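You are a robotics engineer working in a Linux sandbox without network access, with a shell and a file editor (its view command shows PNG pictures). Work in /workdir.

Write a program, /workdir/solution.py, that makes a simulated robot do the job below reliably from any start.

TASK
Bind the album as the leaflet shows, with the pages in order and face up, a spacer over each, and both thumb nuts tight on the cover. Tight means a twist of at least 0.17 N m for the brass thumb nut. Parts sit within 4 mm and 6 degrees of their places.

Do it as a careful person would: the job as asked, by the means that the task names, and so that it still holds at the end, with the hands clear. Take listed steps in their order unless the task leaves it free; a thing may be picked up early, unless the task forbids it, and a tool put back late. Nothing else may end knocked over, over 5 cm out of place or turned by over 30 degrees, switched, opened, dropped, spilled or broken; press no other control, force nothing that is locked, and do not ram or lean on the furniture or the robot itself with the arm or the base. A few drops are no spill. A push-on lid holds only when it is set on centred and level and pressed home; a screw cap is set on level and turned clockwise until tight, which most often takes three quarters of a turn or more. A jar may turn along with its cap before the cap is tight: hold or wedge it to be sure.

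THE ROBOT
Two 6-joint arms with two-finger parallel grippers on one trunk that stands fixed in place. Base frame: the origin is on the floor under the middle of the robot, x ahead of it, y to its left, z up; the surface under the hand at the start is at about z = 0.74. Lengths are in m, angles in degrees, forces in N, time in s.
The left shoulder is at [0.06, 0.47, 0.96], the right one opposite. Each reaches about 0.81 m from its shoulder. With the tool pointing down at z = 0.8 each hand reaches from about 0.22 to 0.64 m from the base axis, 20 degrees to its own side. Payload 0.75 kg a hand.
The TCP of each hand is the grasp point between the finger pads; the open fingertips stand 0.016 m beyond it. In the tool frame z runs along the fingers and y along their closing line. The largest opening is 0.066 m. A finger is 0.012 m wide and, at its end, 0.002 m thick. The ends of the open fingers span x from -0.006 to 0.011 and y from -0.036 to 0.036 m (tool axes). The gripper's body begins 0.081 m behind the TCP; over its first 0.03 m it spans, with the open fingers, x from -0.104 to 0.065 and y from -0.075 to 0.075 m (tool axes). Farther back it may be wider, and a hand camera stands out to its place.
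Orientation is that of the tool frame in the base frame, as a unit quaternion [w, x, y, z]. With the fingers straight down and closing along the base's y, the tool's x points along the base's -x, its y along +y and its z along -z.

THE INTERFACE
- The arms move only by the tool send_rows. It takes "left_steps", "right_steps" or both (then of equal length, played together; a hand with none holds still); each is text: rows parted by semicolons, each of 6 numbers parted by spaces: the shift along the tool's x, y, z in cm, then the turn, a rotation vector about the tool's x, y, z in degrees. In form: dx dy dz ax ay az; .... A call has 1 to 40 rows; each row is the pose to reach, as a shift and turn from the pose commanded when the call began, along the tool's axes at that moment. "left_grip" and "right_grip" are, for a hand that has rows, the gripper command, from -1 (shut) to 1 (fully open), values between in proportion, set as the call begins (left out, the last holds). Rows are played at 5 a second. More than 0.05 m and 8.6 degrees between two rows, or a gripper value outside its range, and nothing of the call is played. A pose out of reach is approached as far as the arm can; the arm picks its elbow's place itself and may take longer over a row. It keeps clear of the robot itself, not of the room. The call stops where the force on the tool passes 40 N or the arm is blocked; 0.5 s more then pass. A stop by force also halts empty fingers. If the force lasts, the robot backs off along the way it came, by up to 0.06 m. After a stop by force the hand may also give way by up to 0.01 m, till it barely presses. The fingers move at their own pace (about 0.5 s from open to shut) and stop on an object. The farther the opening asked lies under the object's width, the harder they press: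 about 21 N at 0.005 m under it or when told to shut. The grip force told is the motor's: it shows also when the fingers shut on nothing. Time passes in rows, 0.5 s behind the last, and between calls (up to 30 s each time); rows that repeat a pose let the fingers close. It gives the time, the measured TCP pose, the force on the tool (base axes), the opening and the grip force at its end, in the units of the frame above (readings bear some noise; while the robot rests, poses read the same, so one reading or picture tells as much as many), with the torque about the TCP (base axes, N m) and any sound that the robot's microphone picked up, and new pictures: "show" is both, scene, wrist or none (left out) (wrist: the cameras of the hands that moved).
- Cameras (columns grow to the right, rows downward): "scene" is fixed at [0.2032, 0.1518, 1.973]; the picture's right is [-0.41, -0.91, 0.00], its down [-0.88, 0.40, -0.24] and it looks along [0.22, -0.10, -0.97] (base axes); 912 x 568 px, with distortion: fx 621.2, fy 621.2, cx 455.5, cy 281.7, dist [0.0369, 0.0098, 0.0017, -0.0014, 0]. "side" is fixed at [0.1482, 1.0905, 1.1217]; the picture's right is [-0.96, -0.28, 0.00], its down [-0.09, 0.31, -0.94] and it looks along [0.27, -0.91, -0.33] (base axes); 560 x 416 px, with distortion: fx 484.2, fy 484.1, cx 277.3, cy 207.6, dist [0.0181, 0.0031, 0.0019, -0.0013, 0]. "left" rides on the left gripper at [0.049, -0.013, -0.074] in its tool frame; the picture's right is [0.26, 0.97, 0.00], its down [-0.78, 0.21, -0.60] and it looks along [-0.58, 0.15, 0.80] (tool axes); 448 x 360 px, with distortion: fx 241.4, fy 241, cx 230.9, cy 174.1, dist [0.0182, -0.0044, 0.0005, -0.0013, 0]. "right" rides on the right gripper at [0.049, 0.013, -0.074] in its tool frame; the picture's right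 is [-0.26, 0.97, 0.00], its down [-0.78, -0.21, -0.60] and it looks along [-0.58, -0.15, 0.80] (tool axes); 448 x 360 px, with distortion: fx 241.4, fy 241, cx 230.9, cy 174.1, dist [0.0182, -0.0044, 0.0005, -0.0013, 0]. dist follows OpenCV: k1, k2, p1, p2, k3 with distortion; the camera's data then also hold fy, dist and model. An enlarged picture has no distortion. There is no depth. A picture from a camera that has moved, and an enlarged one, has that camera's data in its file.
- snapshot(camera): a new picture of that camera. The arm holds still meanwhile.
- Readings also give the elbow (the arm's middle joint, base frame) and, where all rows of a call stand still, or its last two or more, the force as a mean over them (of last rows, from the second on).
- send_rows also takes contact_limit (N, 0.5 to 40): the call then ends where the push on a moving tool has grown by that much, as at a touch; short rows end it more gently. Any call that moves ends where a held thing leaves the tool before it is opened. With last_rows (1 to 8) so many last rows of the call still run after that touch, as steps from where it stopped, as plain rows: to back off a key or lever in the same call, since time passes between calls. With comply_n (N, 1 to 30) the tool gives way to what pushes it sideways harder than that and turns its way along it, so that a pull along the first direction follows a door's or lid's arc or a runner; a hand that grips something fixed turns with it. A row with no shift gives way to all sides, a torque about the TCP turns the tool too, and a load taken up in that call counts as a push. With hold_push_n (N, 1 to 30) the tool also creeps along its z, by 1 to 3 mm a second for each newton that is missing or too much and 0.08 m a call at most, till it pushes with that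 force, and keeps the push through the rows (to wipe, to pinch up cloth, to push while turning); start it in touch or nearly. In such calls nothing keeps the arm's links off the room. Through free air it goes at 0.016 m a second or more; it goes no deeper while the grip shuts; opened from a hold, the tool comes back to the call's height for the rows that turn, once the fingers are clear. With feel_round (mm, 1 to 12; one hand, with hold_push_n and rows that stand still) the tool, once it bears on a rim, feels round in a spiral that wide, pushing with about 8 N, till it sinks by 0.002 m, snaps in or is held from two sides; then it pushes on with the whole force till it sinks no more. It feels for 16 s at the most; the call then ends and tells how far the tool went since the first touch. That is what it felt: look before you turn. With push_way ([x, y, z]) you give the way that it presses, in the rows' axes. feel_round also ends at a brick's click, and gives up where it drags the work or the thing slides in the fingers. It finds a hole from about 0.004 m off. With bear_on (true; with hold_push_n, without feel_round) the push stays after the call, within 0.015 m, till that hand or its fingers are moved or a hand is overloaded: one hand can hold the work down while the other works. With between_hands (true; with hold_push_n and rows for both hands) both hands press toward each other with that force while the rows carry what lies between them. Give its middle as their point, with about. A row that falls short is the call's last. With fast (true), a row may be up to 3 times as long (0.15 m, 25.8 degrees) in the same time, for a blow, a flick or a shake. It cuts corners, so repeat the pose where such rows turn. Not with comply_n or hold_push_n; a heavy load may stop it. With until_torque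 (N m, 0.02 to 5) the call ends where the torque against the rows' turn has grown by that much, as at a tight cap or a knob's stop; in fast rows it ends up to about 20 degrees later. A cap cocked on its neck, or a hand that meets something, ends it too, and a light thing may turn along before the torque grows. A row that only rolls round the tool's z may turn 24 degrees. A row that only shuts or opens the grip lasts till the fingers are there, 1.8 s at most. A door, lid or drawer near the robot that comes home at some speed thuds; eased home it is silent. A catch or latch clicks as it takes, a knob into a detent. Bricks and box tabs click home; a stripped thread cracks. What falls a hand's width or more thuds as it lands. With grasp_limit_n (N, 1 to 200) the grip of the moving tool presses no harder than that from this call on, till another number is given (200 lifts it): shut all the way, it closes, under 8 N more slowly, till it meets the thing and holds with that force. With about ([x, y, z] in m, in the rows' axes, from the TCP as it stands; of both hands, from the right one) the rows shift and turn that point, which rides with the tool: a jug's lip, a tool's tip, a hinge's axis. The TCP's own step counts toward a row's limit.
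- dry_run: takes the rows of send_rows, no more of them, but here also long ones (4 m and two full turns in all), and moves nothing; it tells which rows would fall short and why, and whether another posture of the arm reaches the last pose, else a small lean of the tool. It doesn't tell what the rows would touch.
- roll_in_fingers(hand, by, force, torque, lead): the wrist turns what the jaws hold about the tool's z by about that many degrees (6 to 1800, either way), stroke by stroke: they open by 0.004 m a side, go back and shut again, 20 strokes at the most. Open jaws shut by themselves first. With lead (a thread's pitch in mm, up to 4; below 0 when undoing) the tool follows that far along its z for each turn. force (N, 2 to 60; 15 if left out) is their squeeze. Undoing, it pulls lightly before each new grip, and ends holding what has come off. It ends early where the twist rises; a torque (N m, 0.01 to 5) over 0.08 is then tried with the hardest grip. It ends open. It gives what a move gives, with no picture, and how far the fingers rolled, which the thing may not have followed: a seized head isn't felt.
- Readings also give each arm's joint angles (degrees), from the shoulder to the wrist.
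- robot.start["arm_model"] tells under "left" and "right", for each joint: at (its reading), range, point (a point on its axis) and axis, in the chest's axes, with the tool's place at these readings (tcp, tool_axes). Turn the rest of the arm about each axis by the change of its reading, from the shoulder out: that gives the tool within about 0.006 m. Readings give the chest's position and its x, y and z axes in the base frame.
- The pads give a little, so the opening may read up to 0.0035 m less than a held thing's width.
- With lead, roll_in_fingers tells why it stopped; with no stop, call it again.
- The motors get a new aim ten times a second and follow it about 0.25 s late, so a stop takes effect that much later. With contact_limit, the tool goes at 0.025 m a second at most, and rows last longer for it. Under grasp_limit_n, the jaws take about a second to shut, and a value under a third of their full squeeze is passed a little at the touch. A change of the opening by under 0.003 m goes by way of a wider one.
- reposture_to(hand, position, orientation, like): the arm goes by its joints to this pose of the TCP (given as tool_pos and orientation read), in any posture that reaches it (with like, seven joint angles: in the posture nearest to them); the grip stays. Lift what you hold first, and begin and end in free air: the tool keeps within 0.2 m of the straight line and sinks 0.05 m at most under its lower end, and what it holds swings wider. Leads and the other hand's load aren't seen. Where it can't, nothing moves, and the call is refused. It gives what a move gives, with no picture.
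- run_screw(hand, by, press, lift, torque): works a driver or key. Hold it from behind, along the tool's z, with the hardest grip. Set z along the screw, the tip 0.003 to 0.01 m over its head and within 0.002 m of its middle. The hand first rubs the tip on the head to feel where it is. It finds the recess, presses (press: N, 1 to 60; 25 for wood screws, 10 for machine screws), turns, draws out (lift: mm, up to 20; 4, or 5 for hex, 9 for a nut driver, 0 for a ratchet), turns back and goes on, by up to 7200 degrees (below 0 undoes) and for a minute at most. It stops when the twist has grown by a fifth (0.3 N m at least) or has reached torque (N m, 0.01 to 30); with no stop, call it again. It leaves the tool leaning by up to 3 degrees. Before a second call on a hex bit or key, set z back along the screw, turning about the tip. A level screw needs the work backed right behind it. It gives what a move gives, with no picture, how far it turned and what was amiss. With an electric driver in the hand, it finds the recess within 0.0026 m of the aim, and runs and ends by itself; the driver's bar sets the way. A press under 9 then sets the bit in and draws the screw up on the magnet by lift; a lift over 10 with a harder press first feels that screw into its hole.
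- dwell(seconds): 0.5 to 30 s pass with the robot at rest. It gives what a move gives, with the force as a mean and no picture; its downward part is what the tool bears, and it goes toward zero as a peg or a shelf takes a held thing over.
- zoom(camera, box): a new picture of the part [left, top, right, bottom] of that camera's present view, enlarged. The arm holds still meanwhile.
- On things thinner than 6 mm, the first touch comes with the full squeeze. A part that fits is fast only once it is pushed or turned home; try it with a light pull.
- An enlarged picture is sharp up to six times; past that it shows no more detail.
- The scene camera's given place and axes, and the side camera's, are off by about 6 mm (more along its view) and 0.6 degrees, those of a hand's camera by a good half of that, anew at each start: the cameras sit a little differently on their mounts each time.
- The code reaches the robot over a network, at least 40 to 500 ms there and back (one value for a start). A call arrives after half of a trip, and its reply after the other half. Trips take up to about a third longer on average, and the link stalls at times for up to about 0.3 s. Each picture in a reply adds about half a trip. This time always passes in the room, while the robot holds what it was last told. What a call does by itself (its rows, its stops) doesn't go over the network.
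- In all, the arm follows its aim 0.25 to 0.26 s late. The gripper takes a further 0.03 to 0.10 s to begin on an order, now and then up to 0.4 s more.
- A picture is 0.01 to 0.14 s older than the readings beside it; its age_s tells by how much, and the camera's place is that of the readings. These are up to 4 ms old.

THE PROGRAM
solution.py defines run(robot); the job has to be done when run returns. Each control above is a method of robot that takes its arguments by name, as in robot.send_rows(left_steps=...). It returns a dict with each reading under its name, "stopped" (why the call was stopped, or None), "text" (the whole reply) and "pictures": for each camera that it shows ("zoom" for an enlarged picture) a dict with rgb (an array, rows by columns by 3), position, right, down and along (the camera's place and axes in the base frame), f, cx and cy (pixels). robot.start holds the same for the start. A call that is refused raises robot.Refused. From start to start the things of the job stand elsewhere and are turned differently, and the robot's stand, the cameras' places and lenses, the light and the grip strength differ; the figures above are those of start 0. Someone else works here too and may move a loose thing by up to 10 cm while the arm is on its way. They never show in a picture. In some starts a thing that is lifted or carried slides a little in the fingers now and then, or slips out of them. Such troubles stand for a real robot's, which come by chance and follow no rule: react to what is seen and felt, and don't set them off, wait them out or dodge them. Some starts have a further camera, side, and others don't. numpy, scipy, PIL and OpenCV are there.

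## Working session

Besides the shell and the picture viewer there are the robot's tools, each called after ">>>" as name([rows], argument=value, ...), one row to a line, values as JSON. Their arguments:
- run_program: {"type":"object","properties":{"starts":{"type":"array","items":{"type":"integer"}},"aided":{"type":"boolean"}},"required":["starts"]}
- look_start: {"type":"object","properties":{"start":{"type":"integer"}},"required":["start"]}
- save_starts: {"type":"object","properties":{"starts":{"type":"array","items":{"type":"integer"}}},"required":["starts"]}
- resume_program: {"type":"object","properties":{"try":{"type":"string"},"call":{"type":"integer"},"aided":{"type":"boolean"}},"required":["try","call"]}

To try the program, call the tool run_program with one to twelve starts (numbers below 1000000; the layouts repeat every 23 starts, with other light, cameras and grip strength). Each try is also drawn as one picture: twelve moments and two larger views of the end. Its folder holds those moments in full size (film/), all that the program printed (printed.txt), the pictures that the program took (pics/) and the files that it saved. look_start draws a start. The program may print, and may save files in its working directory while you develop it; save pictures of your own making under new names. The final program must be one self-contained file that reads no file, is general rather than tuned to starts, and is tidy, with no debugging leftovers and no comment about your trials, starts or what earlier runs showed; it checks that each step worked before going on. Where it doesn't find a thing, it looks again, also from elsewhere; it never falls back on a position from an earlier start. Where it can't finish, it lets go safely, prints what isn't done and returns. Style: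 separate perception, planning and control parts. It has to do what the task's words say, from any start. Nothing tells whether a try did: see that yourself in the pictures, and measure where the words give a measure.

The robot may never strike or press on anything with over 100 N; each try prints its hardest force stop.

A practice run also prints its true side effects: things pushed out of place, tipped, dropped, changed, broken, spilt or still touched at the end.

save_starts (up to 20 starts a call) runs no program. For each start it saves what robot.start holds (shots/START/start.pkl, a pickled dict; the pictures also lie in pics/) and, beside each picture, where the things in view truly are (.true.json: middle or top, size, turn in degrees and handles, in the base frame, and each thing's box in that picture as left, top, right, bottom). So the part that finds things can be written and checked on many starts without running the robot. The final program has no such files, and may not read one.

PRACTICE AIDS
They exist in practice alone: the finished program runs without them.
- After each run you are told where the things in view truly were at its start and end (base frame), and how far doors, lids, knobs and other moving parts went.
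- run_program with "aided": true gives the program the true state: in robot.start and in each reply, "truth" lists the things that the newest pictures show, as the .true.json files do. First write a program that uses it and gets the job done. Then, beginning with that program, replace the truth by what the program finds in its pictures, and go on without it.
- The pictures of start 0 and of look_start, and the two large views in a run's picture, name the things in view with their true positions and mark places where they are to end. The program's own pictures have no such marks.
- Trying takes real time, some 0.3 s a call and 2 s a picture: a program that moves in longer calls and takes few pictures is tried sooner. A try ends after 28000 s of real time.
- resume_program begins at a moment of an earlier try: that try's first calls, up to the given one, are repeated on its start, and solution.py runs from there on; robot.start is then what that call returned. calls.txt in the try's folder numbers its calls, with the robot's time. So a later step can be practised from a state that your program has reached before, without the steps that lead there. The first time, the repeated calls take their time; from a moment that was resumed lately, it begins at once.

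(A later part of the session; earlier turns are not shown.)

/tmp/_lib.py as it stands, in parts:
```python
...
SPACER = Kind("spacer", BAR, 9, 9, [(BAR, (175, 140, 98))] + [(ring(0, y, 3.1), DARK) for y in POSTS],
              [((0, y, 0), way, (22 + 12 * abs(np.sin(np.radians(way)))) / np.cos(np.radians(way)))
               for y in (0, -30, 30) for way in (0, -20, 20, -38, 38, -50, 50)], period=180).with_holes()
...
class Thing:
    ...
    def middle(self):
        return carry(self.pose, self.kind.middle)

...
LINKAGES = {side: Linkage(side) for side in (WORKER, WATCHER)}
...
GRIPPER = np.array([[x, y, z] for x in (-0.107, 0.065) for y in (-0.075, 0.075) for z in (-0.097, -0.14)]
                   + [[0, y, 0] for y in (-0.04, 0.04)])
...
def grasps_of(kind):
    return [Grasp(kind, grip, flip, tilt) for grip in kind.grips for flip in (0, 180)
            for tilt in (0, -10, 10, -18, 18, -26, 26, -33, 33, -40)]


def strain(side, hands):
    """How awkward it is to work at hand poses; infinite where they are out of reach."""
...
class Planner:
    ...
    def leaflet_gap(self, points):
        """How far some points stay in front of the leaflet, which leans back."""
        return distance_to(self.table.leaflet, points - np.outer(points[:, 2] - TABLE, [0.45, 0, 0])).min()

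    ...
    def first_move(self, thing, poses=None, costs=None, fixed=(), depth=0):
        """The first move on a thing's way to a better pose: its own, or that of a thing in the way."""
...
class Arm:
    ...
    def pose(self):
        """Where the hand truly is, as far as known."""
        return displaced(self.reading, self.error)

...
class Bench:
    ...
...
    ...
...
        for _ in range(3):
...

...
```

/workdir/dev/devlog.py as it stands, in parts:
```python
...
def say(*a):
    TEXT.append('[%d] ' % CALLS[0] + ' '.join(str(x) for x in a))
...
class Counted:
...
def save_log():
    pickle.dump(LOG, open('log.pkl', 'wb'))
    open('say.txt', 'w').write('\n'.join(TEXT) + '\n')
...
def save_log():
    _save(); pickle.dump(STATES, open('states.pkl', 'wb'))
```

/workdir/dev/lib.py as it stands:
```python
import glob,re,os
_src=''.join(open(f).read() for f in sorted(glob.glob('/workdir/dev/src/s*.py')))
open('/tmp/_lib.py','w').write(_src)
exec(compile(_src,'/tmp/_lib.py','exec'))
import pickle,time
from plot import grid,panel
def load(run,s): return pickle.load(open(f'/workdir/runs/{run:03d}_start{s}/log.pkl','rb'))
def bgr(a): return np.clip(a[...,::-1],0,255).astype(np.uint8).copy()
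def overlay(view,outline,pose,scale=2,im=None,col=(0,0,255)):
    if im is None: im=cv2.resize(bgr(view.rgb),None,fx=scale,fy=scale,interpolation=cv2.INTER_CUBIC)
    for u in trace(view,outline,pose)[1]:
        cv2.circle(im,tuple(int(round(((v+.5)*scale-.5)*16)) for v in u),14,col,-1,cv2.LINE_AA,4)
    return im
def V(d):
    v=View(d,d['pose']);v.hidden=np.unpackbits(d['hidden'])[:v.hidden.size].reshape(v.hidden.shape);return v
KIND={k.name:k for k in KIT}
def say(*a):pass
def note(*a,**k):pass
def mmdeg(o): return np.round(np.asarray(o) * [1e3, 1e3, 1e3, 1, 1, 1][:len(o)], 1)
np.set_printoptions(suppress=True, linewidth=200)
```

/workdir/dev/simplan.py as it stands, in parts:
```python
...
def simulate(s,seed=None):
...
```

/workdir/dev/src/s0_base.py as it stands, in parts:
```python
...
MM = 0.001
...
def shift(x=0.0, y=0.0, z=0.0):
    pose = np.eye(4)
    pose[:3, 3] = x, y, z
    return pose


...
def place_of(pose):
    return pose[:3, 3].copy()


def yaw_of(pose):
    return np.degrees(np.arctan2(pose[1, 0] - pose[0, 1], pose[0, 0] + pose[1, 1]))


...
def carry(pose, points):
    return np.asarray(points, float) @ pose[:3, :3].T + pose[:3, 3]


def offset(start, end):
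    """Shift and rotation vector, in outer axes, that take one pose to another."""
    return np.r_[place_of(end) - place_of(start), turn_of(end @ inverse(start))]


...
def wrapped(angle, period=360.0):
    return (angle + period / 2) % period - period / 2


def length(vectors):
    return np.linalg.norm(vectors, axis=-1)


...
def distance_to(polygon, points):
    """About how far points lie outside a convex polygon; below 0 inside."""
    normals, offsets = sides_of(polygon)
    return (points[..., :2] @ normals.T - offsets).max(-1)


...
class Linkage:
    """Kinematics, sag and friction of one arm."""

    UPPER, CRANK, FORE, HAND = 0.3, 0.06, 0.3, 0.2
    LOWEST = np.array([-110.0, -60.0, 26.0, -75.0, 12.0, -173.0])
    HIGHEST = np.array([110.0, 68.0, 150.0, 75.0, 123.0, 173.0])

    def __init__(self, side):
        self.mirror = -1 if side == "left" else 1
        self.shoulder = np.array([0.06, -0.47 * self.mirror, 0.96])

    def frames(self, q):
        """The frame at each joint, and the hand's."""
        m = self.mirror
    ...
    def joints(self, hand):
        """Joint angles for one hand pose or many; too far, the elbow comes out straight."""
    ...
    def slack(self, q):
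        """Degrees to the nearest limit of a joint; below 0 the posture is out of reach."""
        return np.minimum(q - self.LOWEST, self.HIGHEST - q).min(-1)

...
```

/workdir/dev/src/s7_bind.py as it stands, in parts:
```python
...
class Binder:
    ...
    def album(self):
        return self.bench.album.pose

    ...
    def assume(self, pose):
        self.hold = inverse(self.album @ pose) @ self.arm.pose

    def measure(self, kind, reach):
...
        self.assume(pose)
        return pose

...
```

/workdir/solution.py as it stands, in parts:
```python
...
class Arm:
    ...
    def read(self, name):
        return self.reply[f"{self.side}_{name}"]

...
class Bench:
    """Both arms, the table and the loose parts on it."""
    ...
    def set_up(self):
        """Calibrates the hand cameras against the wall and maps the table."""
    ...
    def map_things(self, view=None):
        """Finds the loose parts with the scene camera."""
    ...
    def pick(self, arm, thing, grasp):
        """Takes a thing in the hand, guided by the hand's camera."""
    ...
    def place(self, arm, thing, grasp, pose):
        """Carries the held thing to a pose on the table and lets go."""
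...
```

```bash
            say("scan", side, [k.name for k in self.missing(planner.things)])  # DEV
            note("scan", view=view)  # DEV

    def travel(self, arm, goal, load=None, **options):
        arm.move(*self.planner.route(arm.side, arm.pose, goal, load), step=0.045, far=True, **options)

    def carry_to(self, goal, **options):
        """Travels with the held thing."""
        thing, side, grasp, _ = self.move
        body = np.c_[thing.kind.body, np.zeros(len(thing.kind.body))]
        self.travel(self.arms[side], goal, carry(inverse(grasp.hold), body), **options)
        if not self.holds(self.arms[side], grasp):
            raise Trouble(f"the {thing.kind.name} slipped out")

    def look(self, arm, thing, spread):
        """Places a thing anew from the hand camera's newest picture; gives how far it lay from the map's pose."""
        view = arm.take_bearings()
        pose, quality = spot(view, thing, spread)
        say("look", arm.side, thing.kind.name, "grid", view.levelled, "quality %.2f" % quality, "moved", mmdeg(offset(thing.pose, pose)), "err", mmdeg(arm.error)[2:])  # DEV
        note("look", view=view, kind=thing.kind.name, pose=pose, before=thing.pose, q=arm.q, error=arm.error, side=arm.side)  # DEV
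        if quality < 1.15:
            self.planner.things.remove(thing)
            self.ghosts.append(thing)
            raise Trouble(f"the {thing.kind.name} is not where it was")
        change = offset(thing.pose, pose)
        thing.pose = pose
        return change

    def pick(self, move):
        """Takes a thing, guided by the hand's camera. Gives its hold, or None if the thing calls for a new plan."""
        thing, side, grasp, goal = move
        arm = self.arms[side]
        if side == WATCHER:
            self.park(WORKER)
        elif goal is not None or thing.middle[1] > -0.24:
            self.park(WATCHER)
        self.planner.mishaps[grasp] += 1
        for height, spread in zip((0.11, 0.06) if thing.kind is BACK else (0.08, 0.03), (0.03, 0.008)):
            hover = thing.pose @ grasp.reach @ shift(z=-height)
            if spread > 0.01:
                self.travel(arm, hover, grip=WIDEST, show="wrist")
            else:
                arm.move(hover, show="wrist")
            change = self.look(arm, thing, spread)
            if (length(change[:3]) > spread or length(change[3:]) > 8
                    or arm.linkage.slack(arm.joints_at(thing.pose @ grasp.reach)) < 1):
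                return None
            if spread > 0.01 and thing.score:
                self.drifts[side].append(change[:2])
        hand = thing.pose @ grasp.reach
        arm.move(hand @ shift(z=-0.016), grip=grasp.opening)
        arm.move(hand, step=0.01)
        say("grasp off", mmdeg(offset(hand, arm.pose)))  # DEV
        self.mapped = False
        arm.set_grip(0.0, rows=4)
        say("closed", arm.read("opening"), arm.read("finger_force"), "off", mmdeg(offset(hand, arm.pose)))  # DEV
        if not self.holds(arm, grasp):
            raise Trouble(f"the fingers missed the {thing.kind.name}")
        self.planner.mishaps[grasp] -= 1
        self.move, thing.held = move, True
        return inverse(thing.pose) @ arm.pose

    @staticmethod
    def holds(arm, grasp):
        return (1.5 * MM if grasp.width < 10 * MM else 16 * MM) < arm.read("opening") < grasp.width + 5 * MM

    def let_go(self):
        thing, side, grasp, _ = self.move
        self.move, thing.held = None, False
        self.arms[side].set_grip(grasp.opening)

    def place(self, pose):
        """Carries the held thing to a pose on the table and lets go."""
        thing, side, grasp, _ = self.move
        arm, hand = self.arms[side], pose @ grasp.hold
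        self.carry_to(raised(hand, 0.02))
        arm.move(raised(hand, -1.5 * MM), step=0.01)
        say("placed", arm.read("opening"), mmdeg(offset(hand, arm.pose)))  # DEV
        thing.pose, thing.score = pose, 0.0
        self.let_go()
        arm.move(raised(hand, 0.03))

    def fetch(self, kind):
        """Moves things until the back lies at its site, or the worker holds another kind ready for the posts."""
        for _ in range(16):
            if kind in self.missing(self.planner.things) and not any(t.kind is kind for t in self.planner.things):
                self.map_things()
                self.scan()
            move = self.planner.next_move(kind) if self.mapped else self.planner.direct_move(kind)
            if move is None:
                self.map_things()
                continue
            say("move", move.thing.kind.name, move.side, "tilt", move.grasp.tilt, "rough" * int(move.grasp.rough), np.round(move.thing.middle[:2], 3), "->", None if move.pose is None else (np.round(move.pose[:2, 3], 3), round(yaw_of(move.pose))))  # DEV
            hold = self.pick(move)
            if hold is None:
                continue
            if move.pose is None:
                return hold
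            self.place(shift(*np.median(self.drifts[move.side] or [(0, 0)], axis=0)) @ move.pose)
            if self.planner.is_site(move):
                return hold
        raise Trouble(f"the {kind.name} cannot be brought within reach")

    def use_up(self, thing):
        """Takes a thing off the list of loose parts."""
        if thing in self.planner.things:
            self.planner.things.remove(thing)
        self.loose.remove(thing.kind)

    def set_out_back(self):
        """Brings the back to where both arms can work on it."""
        if self.missing(self.planner.things):
            self.scan()
        self.fetch(BACK)
        self.planner.album = next(thing for thing in self.planner.things if thing.kind is BACK)
        self.use_up(self.album)

    def stand_down(self):
        """Puts back what is held, opens the hands and takes them out of the way."""
        for side, arm in sorted(self.arms.items(), key=lambda item: item[0] != (self.move.side if self.move else WORKER)):
            if self.move and self.holds(arm, self.move.grasp):
                with contextlib.suppress(Trouble):
                    self.place(self.move.thing.pose)
            if self.move:
                self.let_go()
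            if arm.read("opening") < 40 * MM:
                arm.set_grip(44 * MM)
            self.park(side)
            arm.reposture(berth(side))
        self.mapped = False
EOF
cat > src/s7_bind.py <<'EOF'


# =============================================================================
# Control: binding
# =============================================================================

class Watch:
    """The watcher at its post, which tells where a part is on or over the posts."""

    def __init__(self, bench):
        self.bench, self.arm = bench, bench.arms[WATCHER]
        self.album = self.between = self.wide = self.fix = self.post = None

    def take_post(self, count):
        """Brings the camera to the posts, unless it is there, and finds them."""
        if self.album is None:
            self.album = self.bench.album.pose
        for _ in range(3):
            hand = watch_pose(self.album)[0]
            miss = offset(hand, self.arm.pose)
            if self.post is self.arm.command and length(miss[:3]) < 0.015 and length(miss[3:]) < 3:
                break
            self.bench.travel(self.arm, hand, grip=WIDEST, show="wrist")
            self.wide = self.arm.take_bearings()
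            self.post = self.arm.command
            self.fix = self.wide.pose @ inverse(View(self.arm.reply["pictures"][WATCHER]).pose)
            before = self.album  # DEV
            self.find_album(self.wide, count, 20 * MM)
            say("post", self.wide.levelled, mmdeg(self.arm.error)[2:], mmdeg(offset(before, self.album)))  # DEV
            note("post", view=self.wide, album=self.album, count=count)  # DEV

    def find_album(self, view, count, reach):
        """Measures the album and passes its pose on to the worker."""
        pose, share = sight_album(view, self.album, count, reach)
        if share < 0.6:
            say("album share %.2f" % share)  # DEV
            pose, share = max([(pose, share)] + [sight_album(view, self.album @ turn(z=yaw), count, 40 * MM)
                                                 for yaw in (0, -6, 6, -12, 12)], key=lambda fit: fit[1])
        self.share = share  # DEV
        if share < 0.45:
            note("lost", view=view, album=self.album, count=count)  # DEV
            self.post = None
            raise Trouble("the album is not where it was")
        self.album = pose
        if self.between is None:
            self.between = self.bench.album.pose[:2, 3] - pose[:2, 3]
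        self.bench.album.pose = flat(*pose[:2, 3] + self.between, yaw_of(pose))

    def close_up(self):
        corners = self.wide.project(carry(self.album, [[-0.016, 0, 0], [0.14, 0, POST_TOP + 0.01]]))
        middle, half = corners.mean(0), (np.ptp(corners[:, 1]) / 2 + 5) * np.array([1.245, 1])
        box = [int(value) for value in np.r_[middle - half, middle + half].clip(0, np.tile(self.wide.size, 2))]
        view = View(self.bench.robot.zoom(camera=WATCHER, box=box)["pictures"]["zoom"])
        self.wide.pose = view.pose = self.fix @ view.pose
        return view

    def locate(self, kind, guess, count, reach, held=True):
        """The pose of a part in the album's frame, and the share of its outline that fits."""
        view = self.close_up()
        before = self.album  # DEV
        pose, share = sight_part(view, kind, self.album @ guess, reach, held)
        if held and share < 0.75:
            pose, share = max((pose, share), sight_part(view, kind, self.album @ guess, 25 * MM, held),
                              key=lambda fit: fit[1])
        view.blocks.append(block(kind, pose, 1))
        note("sight", view=view, kind=kind.name, part=pose, before=before, guess=guess, count=count, reading=self.bench.arms[WORKER].reading, held=held, blocks=view.blocks)  # DEV
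        self.find_album(view, count, 3 * MM)
        say("sight", kind.name, "share %.2f %.2f" % (share, self.share), "rel", np.round(offset(np.eye(4), inverse(self.album) @ pose) * [1e3, 1e3, 1e3, 1, 1, 1], 1), "surprise", mmdeg(offset(guess, inverse(self.album) @ pose)), "album", mmdeg(offset(before, self.album))[[0, 1, 2, 5]])  # DEV
        return inverse(self.album) @ pose, share


class Binder:
    """Threads pages, spacers and the cover on the posts."""

    HOVER, PLUNGE = 2.5 * MM, 8 * MM
    HOLES = np.array([[0, y * MM, 0] for y in POSTS])

    def __init__(self, bench):
        self.bench, self.arm = bench, bench.arms[WORKER]
        self.watch = Watch(bench)
        self.count = 0
        self.hold = self.offered = None
        self.bias = np.zeros(3)

    @property
    def album(self):
        return self.bench.album.pose

    @property
    def top(self):
        return level_of(self.count)

    @property
    def held(self):
        """The held part's pose in the album's frame."""
        return inverse(self.album) @ self.arm.pose @ inverse(self.hold)

    def hand_for(self, pose):
        return self.album @ pose @ self.hold

    def assume(self, pose):
        self.hold = inverse(self.album @ pose) @ self.arm.pose

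    def measure(self, kind, reach):
        """Has the watcher tell where the held part is."""
        pose, share = self.watch.locate(kind, self.held, self.count, reach)
        if share < 0.5:
            raise Trouble(f"the {kind.name} is not in the hand as it should be")
        self.assume(pose)
        return pose

    def offer(self, kind):
        """Brings a part over the posts and into the watcher's sight."""
        self.hold = self.bench.fetch(kind)
        self.offered = self.bench.move.thing
        options = {"show": "wrist"} if kind is SPACER else {}
        self.bench.carry_to(self.hand_for(shift(z=POST_TOP + 0.014)), **options)
        if options:
            self.arm.take_bearings()
        self.watch.take_post(self.count)
        expected = self.held
        self.assume(shift(*self.bias) @ expected)
        miss = place_of(self.measure(kind, 8 * MM)) - place_of(expected)
        self.bias = np.clip(miss, -6 * MM, 6 * MM)

    def thread(self, kind):
        """Gets both holes onto the posts."""
        for x, y in ((0, 0), (0, 0), (-0.8, 0), (0.8, 0), (0, 0.7), (0, -0.7), (-1.5, 0), (1.5, 0)):
            self.arm.settle(self.hand_for(shift(z=POST_TOP + 6 * MM)), 0.8)
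            self.measure(kind, 3 * MM)
            goal = shift(x * MM, y * MM, POST_TOP + self.HOVER)
            self.arm.line_up(self.hand_for(goal), carry(self.album @ goal, self.HOLES), 0.42 * MM)
            self.arm.sink(self.hand_for(goal), self.hand_for(raised(goal, -self.PLUNGE)), 0.002)
            holes = carry(self.measure(kind, 4 * MM), self.HOLES)
            if holes[:, 2].max() < POST_TOP - 2 * MM and length((holes - self.HOLES)[:, :2]).max() < 3 * MM:
                return
        raise Trouble(f"the {kind.name} does not go on the posts")

    def lower(self, kind):
        """Slides the threaded part down, lets go of it there and rises."""
        with contextlib.suppress(Trouble):
            self.arm.sink(self.arm.pose, self.hand_for(shift(z=self.top + 2 * MM)), 0.008)
            self.measure(kind, 4 * MM)
            self.arm.sink(self.arm.pose, self.hand_for(shift(z=self.top - 0.5 * MM)))
        self.bench.let_go()
        self.arm.move(raised(self.arm.pose, TABLE + OVER_POSTS - self.arm.pose[2, 3]))

    def is_seated(self, kind):
        """Whether the part lies on the stack with the posts through its holes."""
        self.watch.take_post(self.count)
        seat = shift(z=self.top)
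        pose, share = self.watch.locate(kind, seat, self.count, 3 * MM, held=False)
        return share > 0.6 and length(carry(pose, self.HOLES) - carry(seat, self.HOLES)).max() < 3.2 * MM

    def add(self, kind):
        """Puts the next part on the stack, unless an earlier attempt has left it there."""
        if not (self.offered and self.is_seated(kind)):
            self.offered = None
            self.offer(kind)
            self.thread(kind)
            self.lower(kind)
            if not self.is_seated(kind):
                raise Trouble(f"the {kind.name} does not lie on the stack")
        self.bench.use_up(self.offered)
        self.count, self.offered = self.count + 1, None
        self.bench.album.top = self.top
EOF
cat > src/s8_nuts.py <<'EOF'


class Fastener:
    """Runs the thumb nuts down the posts and tightens them, guided by the worker's own camera."""

    CLOSE_UP = [90, 30, 370, 255]
    HOVER, PLUNGE, HIGH = 2.5 * MM, 8 * MM, 38 * MM
    STARTED, SEATED, PITCH = POST_TOP - 4 * MM, level_of(len(STACK)), 0.8 * MM
    OPEN, STROKE = 50 * MM, 150
    SNUG, TIGHT = 0.08, 0.24
    GRIP = Grasp(NUT, ((0, 0, 2.3 * MM), 90, 24 * MM), 180, 0).hold

    def __init__(self, bench):
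        self.bench, self.arm = bench, bench.arms[WORKER]
        self.hold = None
        self.play = np.eye(4)
        self.begun = set()

    def post(self, y):
        """The frame at the foot of a post."""
        return self.bench.album.pose @ shift(y=y * MM) @ self.play

    def find_cover(self, view, reach, yaws=(0,)):
        """Takes the album's pose from that of its cover."""
        lift = shift(z=self.SEATED - COVER.thickness)
        pose, share = sight_cover(view, self.bench.album.pose @ lift, reach, yaws)
        say("cover share %.2f" % share, mmdeg(offset(self.bench.album.pose @ lift, pose)))  # DEV
        note("cover", view=view, pose=pose, guess=self.bench.album.pose @ lift)  # DEV
        if share < 0.45:
            raise Trouble("the album is not where it was")
        self.bench.album.pose = flat(*pose[:2, 3], yaw_of(pose), pose[2, 3] - lift[2, 3])

    def come_over(self, y):
        """Takes the hand high over a post, with its camera over the cover, and finds the album."""
        self.bench.park(WATCHER)
        self.play = np.eye(4)
        hover = self.post(y) @ shift(z=POST_TOP + self.HIGH) @ self.hold
        if self.bench.move:
            self.bench.carry_to(hover, show="wrist")
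        else:
            self.bench.travel(self.arm, hover, grip=self.OPEN, show="wrist")
        self.find_cover(self.arm.take_bearings(), 15 * MM, (0, -5, 5, -10, 10))

    def measure(self, y, with_post=False):
        """Finds the held nut and the album in a close-up; gives the nut's pose at the post."""
        view = self.arm.view(self.CLOSE_UP)
        nut, share = sight_nut(view, self.arm.pose @ inverse(self.hold), 4 * MM, 1.5 * MM)
        say("held nut share %.2f" % share, mmdeg(offset(self.arm.pose @ inverse(self.hold), nut)))  # DEV
        note("nut", view=view, pose=nut)  # DEV
        if share < 0.4:
            raise Trouble("the nut is not in the hand as it should be")
        self.hold = inverse(nut) @ self.arm.pose
        view.hide(carry(nut, [[*corner, z] for corner in 1.08 * NUT.body for z in (0, NUT.thickness)]))
        self.find_cover(view, 4 * MM)
        if with_post:
            foot = self.bench.album.pose @ shift(y=y * MM)
            pose, share = sight_post(view, foot)
            self.play = shift(*np.clip(place_of(inverse(foot) @ pose)[:2], -MM, MM) * (share > 0.5))
            say("post share %.2f" % share, np.round(place_of(inverse(foot) @ pose) * 1e3, 2))  # DEV
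        say("nut rel", np.round(offset(np.eye(4), inverse(self.post(y)) @ nut) * [1e3, 1e3, 1e3, 1, 1, 1], 2))  # DEV
        return inverse(self.post(y)) @ nut

    def start_nut(self, y):
        """Sets a nut on a post and gives it its first turn."""
        hold = self.bench.fetch(NUT)
        thing = self.bench.move.thing
        self.hold = turn(z=-np.degrees(np.arctan2(hold[1, 0], hold[0, 0]))) @ hold
        self.come_over(y)
        self.arm.settle(self.post(y) @ shift(z=POST_TOP + self.HIGH) @ self.hold, 0.8)
        self.measure(y, with_post=True)
        for dx, dy in ((0, 0), (0, 0), (0.9, 0), (-0.9, 0), (0, 0.9), (0, -0.9)):
            self.arm.settle(self.post(y) @ shift(z=POST_TOP + 6 * MM) @ self.hold, 0.8)
            self.measure(y)
            nut = self.post(y) @ shift(dx * MM, dy * MM, POST_TOP + self.HOVER)
            self.arm.line_up(nut @ self.hold, place_of(nut)[None], 0.45 * MM)
            self.arm.sink(nut @ self.hold, raised(nut, -self.PLUNGE) @ self.hold, 0.002)
            say("plunged", mmdeg(offset(self.post(y), self.arm.pose @ inverse(self.hold))))  # DEV
            place = place_of(self.measure(y))
            if place[2] < (POST_TOP + self.STARTED) / 2 and length(place[:2]) < 2 * MM:
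                break
        else:
            raise Trouble("the nut does not go on its post")
        self.begun.add(y)
        self.bench.use_up(thing)
        try:
            self.arm.roll(self.STROKE, 23, until_torque=self.SNUG)
        finally:
            self.bench.let_go()

    def find_nut(self, y):
        """Goes with open fingers to the nut on a post; gives its pose, or None if it is not there."""
        self.hold = self.GRIP
        self.come_over(y)
        guess = self.post(y) @ shift(z=(self.STARTED + self.SEATED) / 2)
        self.arm.settle(raised(guess, 0.018) @ self.GRIP, 0.8)
        view = self.arm.view(self.CLOSE_UP)
        nut, share = sight_nut(view, guess, 4 * MM, 2 * MM)
        say("find nut share %.2f" % share, mmdeg(offset(self.post(y), nut)))  # DEV
        note("nut", view=view, pose=nut)  # DEV
        return nut if share > 0.5 else None

    def take_hold(self, nut):
        """Turns the open hand back, centres it on a nut and grips; gives the nut's pose."""
        self.arm.roll(-self.STROKE, 23, grip=self.OPEN, show="wrist")
        for _ in range(3):
            view = self.arm.view()
            seen, share = sight_nut(view, nut, 5 * MM, 0.5 * MM)
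            say("regrip share %.2f" % share, mmdeg(offset(nut, seen))[:3])  # DEV
            note("nut", view=view, pose=seen)  # DEV
            if share < 0.4:
                raise Trouble("the nut is not on its post")
            self.bench.album.pose = shift(*offset(nut, seen)[:2]) @ self.bench.album.pose
            nut = flat(*seen[:2, 3], np.degrees(np.arctan2(*self.arm.pose[1::-1, 0])), nut[2, 3])
            miss = offset(nut @ self.GRIP, self.arm.pose)
            say("  miss", mmdeg(miss))  # DEV
            if length(miss[:2]) < 1.1 * MM and abs(miss[2]) < 1.2 * MM and length(miss[3:]) < 1.3:
                break
            self.arm.settle(nut @ self.GRIP, 0.6, show="wrist")
        self.arm.move(self.arm.pose, grip=32 * MM)
        self.arm.set_grip(0.0)
        say("gripped", self.arm.read("opening"))  # DEV
        if not 18 * MM < self.arm.read("opening") < 26 * MM:
            raise Trouble("the fingers missed the nut")
        return nut

    def drive(self, nut, snug=False):
        """Runs a nut down stroke by stroke, then tightens it until it hardly yields after a new grip."""
        seat = self.bench.album.pose[2, 3] + self.SEATED
        for _ in range(16):
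            nut = self.take_hold(nut)
            start = self.arm.q[5]
            if snug:
                stopped = self.arm.roll(start + 80, 4, wait=2, hold_push_n=10, until_torque=self.TIGHT)
            else:
                stopped = self.arm.roll(self.STROKE, 23, until_torque=self.SNUG)
            advance = self.arm.q[5] - start
            say("stroke", "snug" * snug, stopped, "%.0f" % advance, self.arm.read("opening"), self.arm.read("moment"), "z %.1f" % ((nut[2, 3] - TABLE) / MM))  # DEV
            gripping = self.arm.read("opening") > 18 * MM
            self.arm.set_grip(self.OPEN, rows=2)
            if snug and not stopped:
                raise Trouble("the nut turns on without getting tight")
            if snug and gripping and advance < 12:
                return
            snug = stopped
            nut = raised(nut, -np.clip(advance / 360 * self.PITCH, 0, max(nut[2, 3] - seat, 0)))
        raise Trouble("the nut does not get tight")

    def fasten(self, y):
        """Puts a nut on a post, unless it is there, and makes it tight."""
        nut = self.find_nut(y) if y in self.begun else None
        if nut is None:
            if y in self.begun:
                self.begun.remove(y)
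                self.bench.loose.append(NUT)
            self.start_nut(y)
            nut = self.post(y) @ shift(z=self.STARTED - self.PITCH / 2)
        self.drive(nut)

    def check(self, y):
        """Sees that a nut sits on the cover, and tries it once more."""
        nut = self.find_nut(y)
        if nut is None or (inverse(self.post(y)) @ nut)[2, 3] > self.SEATED + 2.5 * MM:
            raise Trouble("the nut does not sit on the cover")
        self.drive(self.post(y) @ shift(z=self.SEATED), snug=True)
EOF
cat > src/s9_main.py <<'EOF'


# =============================================================================
# The job
# =============================================================================

def steps_of(bench):
    binder, fastener = Binder(bench), Fastener(bench)
    return ([("mapping the table", bench.set_up), ("setting out the back", bench.set_out_back)]
            + [(f"threading the {kind.name}", functools.partial(binder.add, kind)) for kind in STACK]
            + [("fastening a nut", functools.partial(fastener.fasten, y)) for y in POSTS]
            + [("checking a nut", functools.partial(fastener.check, y)) for y in POSTS])


def work(bench, steps):
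    """Takes the steps in order, each in several attempts; gives the names of those that are not done."""
    troubles = (Trouble, bench.robot.Refused, ValueError, cv2.error)

    def stand_down():
        for _ in range(3):
            with contextlib.suppress(*troubles):
                return bench.stand_down()
            say("stand down failed")  # DEV

    for index, (name, step) in enumerate(steps):
        checkpoint(name, (bench, steps[index:]))  # DEV
        for _ in range(6):
            try:
                step()
                break
            except troubles as trouble:
                print(f"While {name}: {trouble}")
                say("TROUBLE", name, trouble, "" if isinstance(trouble, Trouble) else traceback.format_exc())  # DEV
                stand_down()
        else:
            return [name for name, _ in steps[index:]]
    stand_down()
    return []


def run(robot):
    bench = Bench(robot)
    undone = work(bench, steps_of(bench))
    print("Not done: " + ", ".join(undone) if undone else "The album is bound.")
EOF
cat > src/s3b_sight.py <<'EOF'


# =============================================================================
# Perception: close views of single parts
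# =============================================================================

def spot(view, thing, spread):
    """Finds a lying thing near its pose, else farther off and turned any way; gives its pose and a quality."""
    kind, z = thing.kind, thing.pose[2, 3]

    def refined(guess, half):
        yaws = yaw_of(guess.pose) + (np.arange(-9, 10, 3) if kind.period else np.zeros(1))
        match = search(view, kind, guess.middle, (half, half), yaws, z=z)[0]
        pose, share = fit_outline(view, kind.outline, match.pose, LYING if view.levelled else UNSURE, (4, 2.5, 1.5, 1.5))
        return pose, match.score + share

    best = refined(thing, spread)
    if best[1] < 1.45:
        best = max(best, refined(search(view, kind, thing.middle, (0.08, 0.08), z=z)[0], 0.008), key=lambda fit: fit[1])
    return best


def sight_album(view, guess, count, reach):
    """Finds the album by all its edges, then the posts finely; gives its pose and the share of edges met."""
    others = view.blocks

    def stack_at(pose):
        view.blocks = others + [block(kind, pose @ shift(z=level_of(index)), -0.3)
                                for index, kind in enumerate(STACK[:count])]
        return pose

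    whole, core = album_outline(count, True), album_outline(count, False)
    lean = 0.15 if view.levelled else 1.0
    pose = seek_outline(view, whole, stack_at(flat(*guess[:2, 3], yaw_of(guess))), (reach, reach, 0))
    pose, share = fit_outline(view, whole, stack_at(pose), (2 * MM, 2 * MM, lean * 3 * MM, lean, lean, 2), (4, 2.5, 1.5))
    pose, _ = fit_outline(view, core, stack_at(pose), [0.3 * MM] * 3 + [0.05, 0.05, 0.2], (2, 1.5, 1.5))
    view.blocks = others
    return pose, share


def sight_part(view, kind, guess, reach, held):
    """Finds a part at the posts; if it is held, the fingers hide some of it."""
    x = kind.grips[0][0][0] / MM
    view.blocks = [(guess, (x - 25, -20, kind.thickness / MM + 0.5), (x + 25, 20, 90))] if held else []
    pose = seek_outline(view, kind.outline, guess, (reach, reach, reach / 2))
    lean = 0.3 if kind is SPACER else 1.5
    return fit_outline(view, kind.outline, pose, (3 * MM, 3 * MM, 3 * MM, lean, lean, 1.5), (5, 3, 2, 1.5, 1.5))


def sight_cover(view, guess, reach, yaws):
    """Finds the cover on the stack, starting from several turns."""
    lean = 0.4 if view.levelled else 1.0
    poses = [seek_outline(view, COVER.outline, guess @ turn(z=yaw), (reach, reach, 3 * MM)) for yaw in yaws]
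    return max((fit_outline(view, COVER.outline, pose, (3 * MM, 3 * MM, 2 * MM, lean, lean, 2), (4, 2.5, 1.5, 1.5))
                for pose in poses), key=lambda fit: fit[1])


def sight_post(view, foot):
    """Finds the end of a post that stands out of the cover."""
    end = Outline().rod(0, 0, 2.38, np.arange(66.5, 72.5, 0.5)).loop(ring(0, 0, 2.2, 12), 72.8, side=-1)
    return fit_outline(view, end, foot, (MM, MM, 0.01 * MM, 0.01, 0.01, 0.01), (4, 2.5, 1.5, 1.5))


def sight_nut(view, guess, reach, rise):
    """Finds a nut whose lean is known and whose height is known to about a rise."""
    pose = seek_outline(view, NUT.outline, guess, (reach, reach, rise))
    return fit_outline(view, NUT.outline, pose, (3 * MM, 3 * MM, rise / 2, 0.05, 0.05, 0.01), (4, 2.5, 1.5, 1.5))
EOF
python - <<'EOF'
import re
def sub(f,a,b,n=1):
    s=open(f).read();assert a in s,(f,a);open(f,'w').write(s.replace(a,b) if n==0 else s.replace(a,b,n))
sub('src/s0_base.py','import functools\n','import contextlib\nimport functools\n')
sub('src/s0_base.py','''TIP = shift(0.0026, 0.0, 0.016)
''','''TIP = shift(0.0026, 0.0, 0.016)


def rolled(hand, angle):
    """A hand's pose after a turn of its last joint."""
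    return hand @ inverse(TIP) @ turn(z=angle) @ TIP
''')
sub('src/s2_vision.py','''        self.blocks = []
''','''        self.blocks = []
        self.levelled = False
''')
sub('src/s3_find.py','''def survey(view, table, wanted, known=(), centre=None, half=None):
    """Looks for parts all over the table or in a box, except where known things lie."""
    if centre is None:
        centre = (table.near + 0.29, (table.left + table.right) / 2)
        half = (0.31, (table.left - table.right) / 2)
''','''def survey(view, table, wanted, known, ghosts=(), region=None):
    """Looks for parts all over the table or in a region, except where known things or proven ghosts lie."""
    centre, half = region or ((table.near + 0.29, (table.left + table.right) / 2), (0.31, table.WIDTH / 2))
''')
sub('src/s3_find.py','''                and all(overlap(thing, other) < 0.5 for other in found + list(known))):''','''                and all(overlap(thing, other) < 0.5 for other in found + known)
                and sum(ghost.kind is thing.kind and overlap(thing, ghost) > 0.6 for ghost in ghosts) < 2):''')
sub('src/s4_plan.py','''    def next_move(self, kind):
        """The next move for a part of a kind. The last one has no pose, or for the back that of its site."""
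        things = sorted((thing for thing in self.things if thing.kind is kind),
                        key=lambda thing: length(thing.middle - LINKAGES[WORKER].shoulder))
        if kind is BACK:
            moves = (self.first_move(thing, self.sites, self.site_costs) for thing in things)
        else:
            ways = [(cost, Move(thing, WORKER, grasp, None)) for thing in things for cost, grasp, _
                    in self.ways_to_pick(WORKER, thing, binding_grasps(kind, self.site), self.standing)]
            moves = (move for _, move in sorted(ways, key=lambda way: way[0]))
        for move in itertools.chain(moves, map(self.first_move, things)):
''','''    def direct_move(self, kind):
        """The pick, with no pose to place at, that takes a part of a kind straight to the posts, if there is one."""
        ways = [(cost, Move(thing, WORKER, grasp, None)) for thing in self.things if thing.kind is kind is not BACK
                for cost, grasp, _ in self.ways_to_pick(WORKER, thing, binding_grasps(kind, self.site), self.standing)]
        return min(ways, key=lambda way: way[0])[1] if ways else None

    def next_move(self, kind):
        """The next move on the way of the back to its site, or of another kind to the posts."""
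        things = sorted((thing for thing in self.things if thing.kind is kind),
                        key=lambda thing: length(thing.middle - LINKAGES[WORKER].shoulder))
        to_site = (self.first_move(thing, self.sites, self.site_costs) for thing in things if kind is BACK)
        for move in itertools.chain([self.direct_move(kind)], to_site, map(self.first_move, things)):
''')
sub('src/s4_plan.py','''def watch_pose(album):''','''def scan_poses():
    """Hands and their poses for looking over the whole table from above."""
    for (side, linkage), radius, bearing in itertools.product(LINKAGES.items(), (0.32, 0.52), (60, 25, -10)):
        yield side, flat(*linkage.shoulder[:2], bearing * linkage.mirror, TABLE + 0.17) @ shift(radius) @ turn(y=-8) @ DOWN


def watch_pose(album):''')
sub('src/s7_bind.py','''        self.wide.pose = view.pose = self.fix @ view.pose
''','''        self.wide.pose = view.pose = self.fix @ view.pose
        view.levelled = self.wide.levelled
''')
EOF
mv src/s3b_sight.py src/s3x_sight.py; ls src | sort; LC_ALL=C ls src
export OMP_NUM_THREADS=1; (timeout 560 python simplan.py $(seq 0 2 22) > /tmp/p0.txt 2>&1 & timeout 560 python simplan.py $(seq 1 2 22) > /tmp/p1.txt 2>&1; wait); cat /tmp/p0.txt /tmp/p1.txt | sort -n
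```

```text
s0_base.py
s1_parts.py
s2_vision.py
s3_find.py
s3x_sight.py
s4_plan.py
s5_arm.py
s6_job.py
s7_bind.py
s8_nuts.py
s9_main.py
s0_base.py
s1_parts.py
s2_vision.py
s3_find.py
s3x_sight.py
s4_plan.py
s5_arm.py
s6_job.py
s7_bind.py
s8_nuts.py
s9_main.py
0 [0.28 0.73] (0.38, -0.19, -90) 9s 10 cov:r bac:r-40 | spa:r gre:r ora:l + + + + pur:l + + yel:l + +10 pin:l-10 + spa:r18 + + + nut:l +
1 [0.23 0.6 ] (0.46, -0.24, -60) 7s 8 spa:r spa:r spa:r bac:r-40 | ora:l +10 + + + pur:l +-10 + yel:l +-10 + pin:l +-10 + + + +
2 [0.22 0.66] (0.35, -0.15, -90) 5s 8 gre:r bac:r-18 | ora:l + + + + pur:l + + yel:l + + pin:l-10 + spa:r18!27 + + + nut:l-10 +
3 [0.23 0.67] (0.36, -0.18, -90) 4s 7 gre:r bac:r33 | ora:l10 +10 + + + pur:l-18 + + yel:l18 + + pin:l-10 + +-10 + + nut:l +
4 [0.28 0.71] (0.4, -0.2, -60) 7s 12 gre:r cov:r bac:r-33 | ora:l + + + + pur:l + spa:r-18 + yel:l + spa:r-10!22 + pin:l + spa:l-10 + + nut:r-18 + nut:l-18 +
5 [0.33 0.72] (0.4, -0.18, -90) 7s 10 gre:r bac:r-10 | nut:r ora:l +10 + + + pur:l +-10 spa:r-26!48 + yel:l +-10 spa:r-26!22 + pin:l-26 +-10 spa:r-33!37 + + + +
6 [0.19 0.6 ] (0.43, -0.24, -90) 8s 12 bac:l spa:r bac:r10 | gre:r ora:l + + + + pur:l + + yel:l10 + spa:r!27 + pin:l + spa:r-10!22 + + nut:l + nut:l-10 +
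7 [0.23 0.67] (0.33, -0.17, -90) 4s 6 gre:r bac:r | ora:l +-10 + + + pur:l +-10 + yel:l +-10 + pin:l-18 + + + + +
8 [0.23 0.63] (0.36, -0.18, -90) 8s 11 gre:r bac:l cov:r bac:r | ora:l + + + + pur:l-10 + + yel:l10 + +-10 pin:l + spa:l-10 + + nut:l + nut:l +
9 [0.33 0.77] (0.41, -0.2, -90) 10s 12 gre:r cov:r bac:r-18 | nut:r nut:r-10 ora:l-10 + + + + pur:l-10 + spa:r26!22 + yel:l-10 + spa:r-33!22 + pin:l-10 + spa:r-40!22 + + + +
10 [0.27 0.71] (0.47, -0.23, -60) 6s 9 spa:r bac:r-18 | spa:r-10 ora:l +-10 + + + pur:l +10 + yel:l +-10 spa:r-10!27 + pin:l-10 +-10 spa:r26!27 + + + +
11 [0.28 0.71] (0.36, -0.17, -90) 8s 12 gre:r bac:l-18 cov:r bac:r | ora:l + + + +-10 pur:l + +-10 yel:l + spa:r18 + pin:l + spa:r-10!22 + + nut:l + nut:l +
12 [0.28 0.7 ] (0.37, -0.2, -60) 6s 8 gre:r bac:r-26 | nut:r ora:l10 + + + + pur:l-18 + + yel:l-18 + +-10 pin:l-10 + +-10 + + nut:l +
13 [0.23 0.68] (0.41, -0.2, -80) 9s 13 gre:r bac:l spa:r bac:r | ora:l + + + + pur:l + spa:r18!22 + yel:l + spa:r26!22 + pin:l + spa:l-18!22 + + nut:l + nut:l-10 +
14 [0.27 0.75] (0.38, -0.19, -90) 5s 8 gre:r bac:r | ora:l-10 + + + + pur:l-18 + +-10 yel:l10 +10 spa:r-18 + pin:l-10 +10 spa:r33!27 + + + +
15 [0.28 0.72] (0.41, -0.22, -90) 7s 9 bac:l cov:r bac:r | gre:r-10 ora:l + + +-10 + pur:l + + yel:l + spa:r-40!48 + pin:l + TROUBLE no spacer can be reached
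16 [0.23 0.63] (0.36, -0.17, -90) 8s 11 gre:r bac:l-18 cov:r bac:r | ora:l10 + + + +-10 pur:l10 + +10 yel:l + spa:r-40!37 + pin:l + spa:l + + + nut:l +
17 [0.23 0.7 ] (0.3, -0.13, -90) 7s 8 gre:r cov:r bac:l-18 | ora:l10 +-10 + + + pur:l-10 + + yel:l18 + spa:l + pin:l + TROUBLE no spacer can be reached
18 [0.19 0.66] (0.38, -0.18, -90) 5s 6 gre:r bac:r-18 | ora:l + + + + pur:l-18 + + yel:l + + pin:l + TROUBLE no spacer can be reached
19 [0.23 0.64] (0.45, -0.23, -70) 7s 8 spa:r spa:r bac:r-18 | nut:r-10 ora:l + + + + pur:l + + yel:l + +-10 pin:l + +10 + + +
20 [0.23 0.67] (0.45, -0.21, -70) 9s 11 bac:l18 spa:r spa:r bac:r | gre:r-10 ora:l + + +-10 + pur:l + + yel:l + +-10 pin:l + spa:r-18!22 + + + nut:l +
21 [0.19 0.59] (0.35, -0.25, -90) 8s 11 gre:r bac:l cov:r bac:r | ora:l + + + + pur:l + + yel:l18 + +10 pin:l + spa:l-10 + + nut:l + nut:l-26 +
22 [0.24 0.65] (0.4, -0.22, -80) 7s 9 spa:r cov:r bac:r-26 | nut:r ora:l + + + + pur:l + + yel:l + +-10 pin:l + spa:r33!27 + + + +
```

```bash
cd /workdir/dev; cat > c3.py <<'EOF'
from simplan import *
for s in (15,17,18):
    P=simulate(s)
    for t in P.things:
        if t.kind is SPACER:
            for side,l in LINKAGES.items():
                d=t.middle-l.shoulder;G=grasps_of(SPACER);H=t.pose@np.array([g.reach for g in G]);c=strain(side,H)
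                q=l.joints(H);sl=l.slack(q);i=sl.argmax()
                print(np.round(t.middle[:2],3),side,'r %.3f'%length(d[:2]),'rel yaw %.0f'%wrapped(yaw_of(t.pose)+90-np.degrees(np.arctan2(d[1],d[0])),180),'feasible',(c<np.inf).sum(),'leaf',np.round(sorted([P.leaflet_gap(carry(h,GRIPPER)) for h in H[c<np.inf]])[-3:],3),'best slack %.1f'%sl[i],np.round(q[i]),G[i].tilt,round(G[i].width/MM), 'gap %.3f'%distance_to(P.table.leaflet,t.middle))
EOF
python c3.py | cut -c1-200; python - <<'EOF'
import pickle
st=pickle.load(open('/workdir/shots/0/start.pkl','rb'))
for j in st['arm_model']['right']['joints'] if 'joints' in st['arm_model']['right'] else st['arm_model']['right'].items(): print(j)
EOF
```

```text
15 [0.28 0.72] (0.41, -0.22, -90) 10s 10 bac:l cov:r bac:r | cov:r-10 gre:r ora:l + + + + pur:l + + yel:l + spa:r-40!48 + pin:l + TROUBLE no spacer can be reached
[0.625 0.069] right r 0.781 rel yaw 26 feasible 0 leaf [] best slack -14.7 [ 44.  79.  11.   0.  90. -26.] 0 22 gap 0.093
[0.625 0.069] left r 0.693 rel yaw -75 feasible 0 leaf [] best slack 4.2 [ 27.  64.  51.  37.  36. -58.] -40 49 gap 0.093
17 [0.23 0.7 ] (0.3, -0.14, -90) 7s 8 gre:r cov:r bac:l-18 | ora:l10 + + + + pur:l-10 + + yel:l18 + spa:l + pin:l + TROUBLE no spacer can be reached
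[ 0.626 -0.087] right r 0.683 rel yaw -83 feasible 0 leaf [] best slack 2.4 [ 42.  66.  48. -39.  41.  65.] -40 49 gap 0.072
[ 0.626 -0.087] left r 0.794 rel yaw -4 feasible 0 leaf [] best slack -14.7 [45. 79. 11.  0. 90. -4.] 0 22 gap 0.072
18 [0.19 0.66] (0.38, -0.18, -90) 5s 6 gre:r bac:r-18 | ora:l + + + + pur:l-18 + + yel:l + + pin:l + TROUBLE no spacer can be reached
[ 0.727 -0.244] right r 0.704 rel yaw 72 feasible 0 leaf [] best slack 2.3 [ 11.  66.  47.  34.  36. -53.] -40 49 gap 0.067
[ 0.727 -0.244] left r 0.977 rel yaw -42 feasible 0 leaf [] best slack -14.7 [ 47.  79.  11.  -0.  90. 138.] 0 22 gap 0.067
('at', [50.11, 6.23, 0.0, 81.66, 0.03, 93.31, 49.84])
('range', [[-175.0, 175.0], [-104.0, 70.0], [0.0, 0.0], [2.0, 178.0], [-175.0, 175.0], [-105.0, 126.0], [-175.0, 175.0]])
('point', [[0.06, -0.47, -0.0481], [0.06, -0.47, 0.0], [0.06, -0.47, 0.0], [0.1188, -0.3996, 0.2918], [0.247, -0.2462, 0.2991], [0.3111, -0.1695, 0.3028], [0.3096, -0.1712, 0.1981]])
('axis', [[0.0, 0.0, 1.0], [-0.7673, 0.6413, 0.0], [0.0, 0.0, 0.0], [-0.7673, 0.6413, 0.0], [0.6408, 0.7668, 0.0368], [-0.7673, 0.6413, 0.0005], [-0.0139, -0.0158, -0.9998]])
('slides', [False, False, False, False, False, False, False])
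('tcp', [0.3084, -0.1727, 0.1031])
('tool_axes', [[-0.9999, -0.0039, 0.0131], [-0.0041, 0.9999, -0.0157], [-0.0131, -0.0158, -0.9998]])
```

```bash
cd /workdir/dev; cat > ed.py <<'EOF'
def sub(f,a,b,n=1):
    f='/workdir/dev/src/'+f if '/' not in f else f
    s=open(f).read();assert a in s,(f,a);open(f,'w').write(s.replace(a,b) if n==0 else s.replace(a,b,n))
EOF
python - <<'EOF'
from ed import sub
sub('s0_base.py','[110.0, 68.0,','[110.0, 73.0,')
sub('s7_bind.py','''        expected = self.held
        self.assume(shift(*self.bias) @ expected)
        miss = place_of(self.measure(kind, 8 * MM)) - place_of(expected)
        self.bias = np.clip(miss, -6 * MM, 6 * MM)
''','''        expected = self.held
        pose = self.measure(kind, 10 * MM)
        self.watch.shift_album(-0.7 * offset(self.album @ expected, self.album @ pose)[:2])
        self.assume(pose)
''')
sub('s7_bind.py','''        self.bias = np.zeros(3)
''','')
sub('s7_bind.py','''    def close_up(self):''','''    def shift_album(self, by):
        """Corrects where the worker takes the album to be."""
        self.between += by
        self.bench.album.pose = shift(*by) @ self.bench.album.pose

    def close_up(self):''')
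EOF
python simplan.py 15 17 18 | cut -c1-250
cat > x6.py <<'EOF'


def run(robot):
    robot = Counted(robot); t0 = time.time()
    try:
        B = Bench(robot); B.set_up(); P = B.planner
        far = lambda t: -min(length(t.middle[:2] - l.shoulder[:2]) for l in LINKAGES.values()) - 0.05 * abs(np.sin(np.radians(yaw_of(t.pose) + 90 - 20)))
        for t in sorted([t for t in P.things if t.kind is SPACER], key=far)[:3]:
            for _ in range(3):
                try:
                    m = P.first_move(t)
                    if m is None: say('no move', t.middle); break
                    say("move", m.thing.kind.name, m.side, "tilt", m.grasp.tilt, round(m.grasp.width / MM), np.round(m.thing.middle[:2], 3), "->", np.round(m.pose[:2, 3], 3), round(yaw_of(m.pose)))
                    if B.pick(m) is None: continue
                    B.place(m.pose); break
                except Trouble as e:
                    say('TROUBLE', e); B.stand_down()
        B.map_things()
    except Exception:
        say(traceback.format_exc())
    say('real', time.time() - t0)
    save_log()
EOF
cat > build.sh <<'EOF'
#!/bin/bash
cd /workdir && LC_ALL=C && cat $(ls dev/src/s*.py) dev/devlog.py dev/$1 > solution.py && python -c "import solution" && (python -m pyflakes solution.py 2>/dev/null | grep -v redefinition | head)
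EOF
./build.sh x6.py
```

```text
15 [0.28 0.72] (0.41, -0.22, -90) 6s 11 bac:l cov:r bac:r | ora:l +-10 + + + pur:l + + yel:l + spa:r26!48 + pin:l + spa:l-40!48 + + nut:r-33 + nut:l-18 +
17 [0.23 0.7 ] (0.45, -0.23, -90) 5s 10 bac:l-10 cov:r bac:r-10 | ora:l10 +10 + + + pur:l-10 + + yel:l-10 + spa:r-40!48 + pin:l-10 + spa:l + + + nut:l +
18 [0.19 0.66] (0.39, -0.18, -90) 4s 7 gre:r bac:r-18 | ora:l + + + + pur:l-18 + + yel:l + + pin:l + spa:r-40!48 + + + +
```

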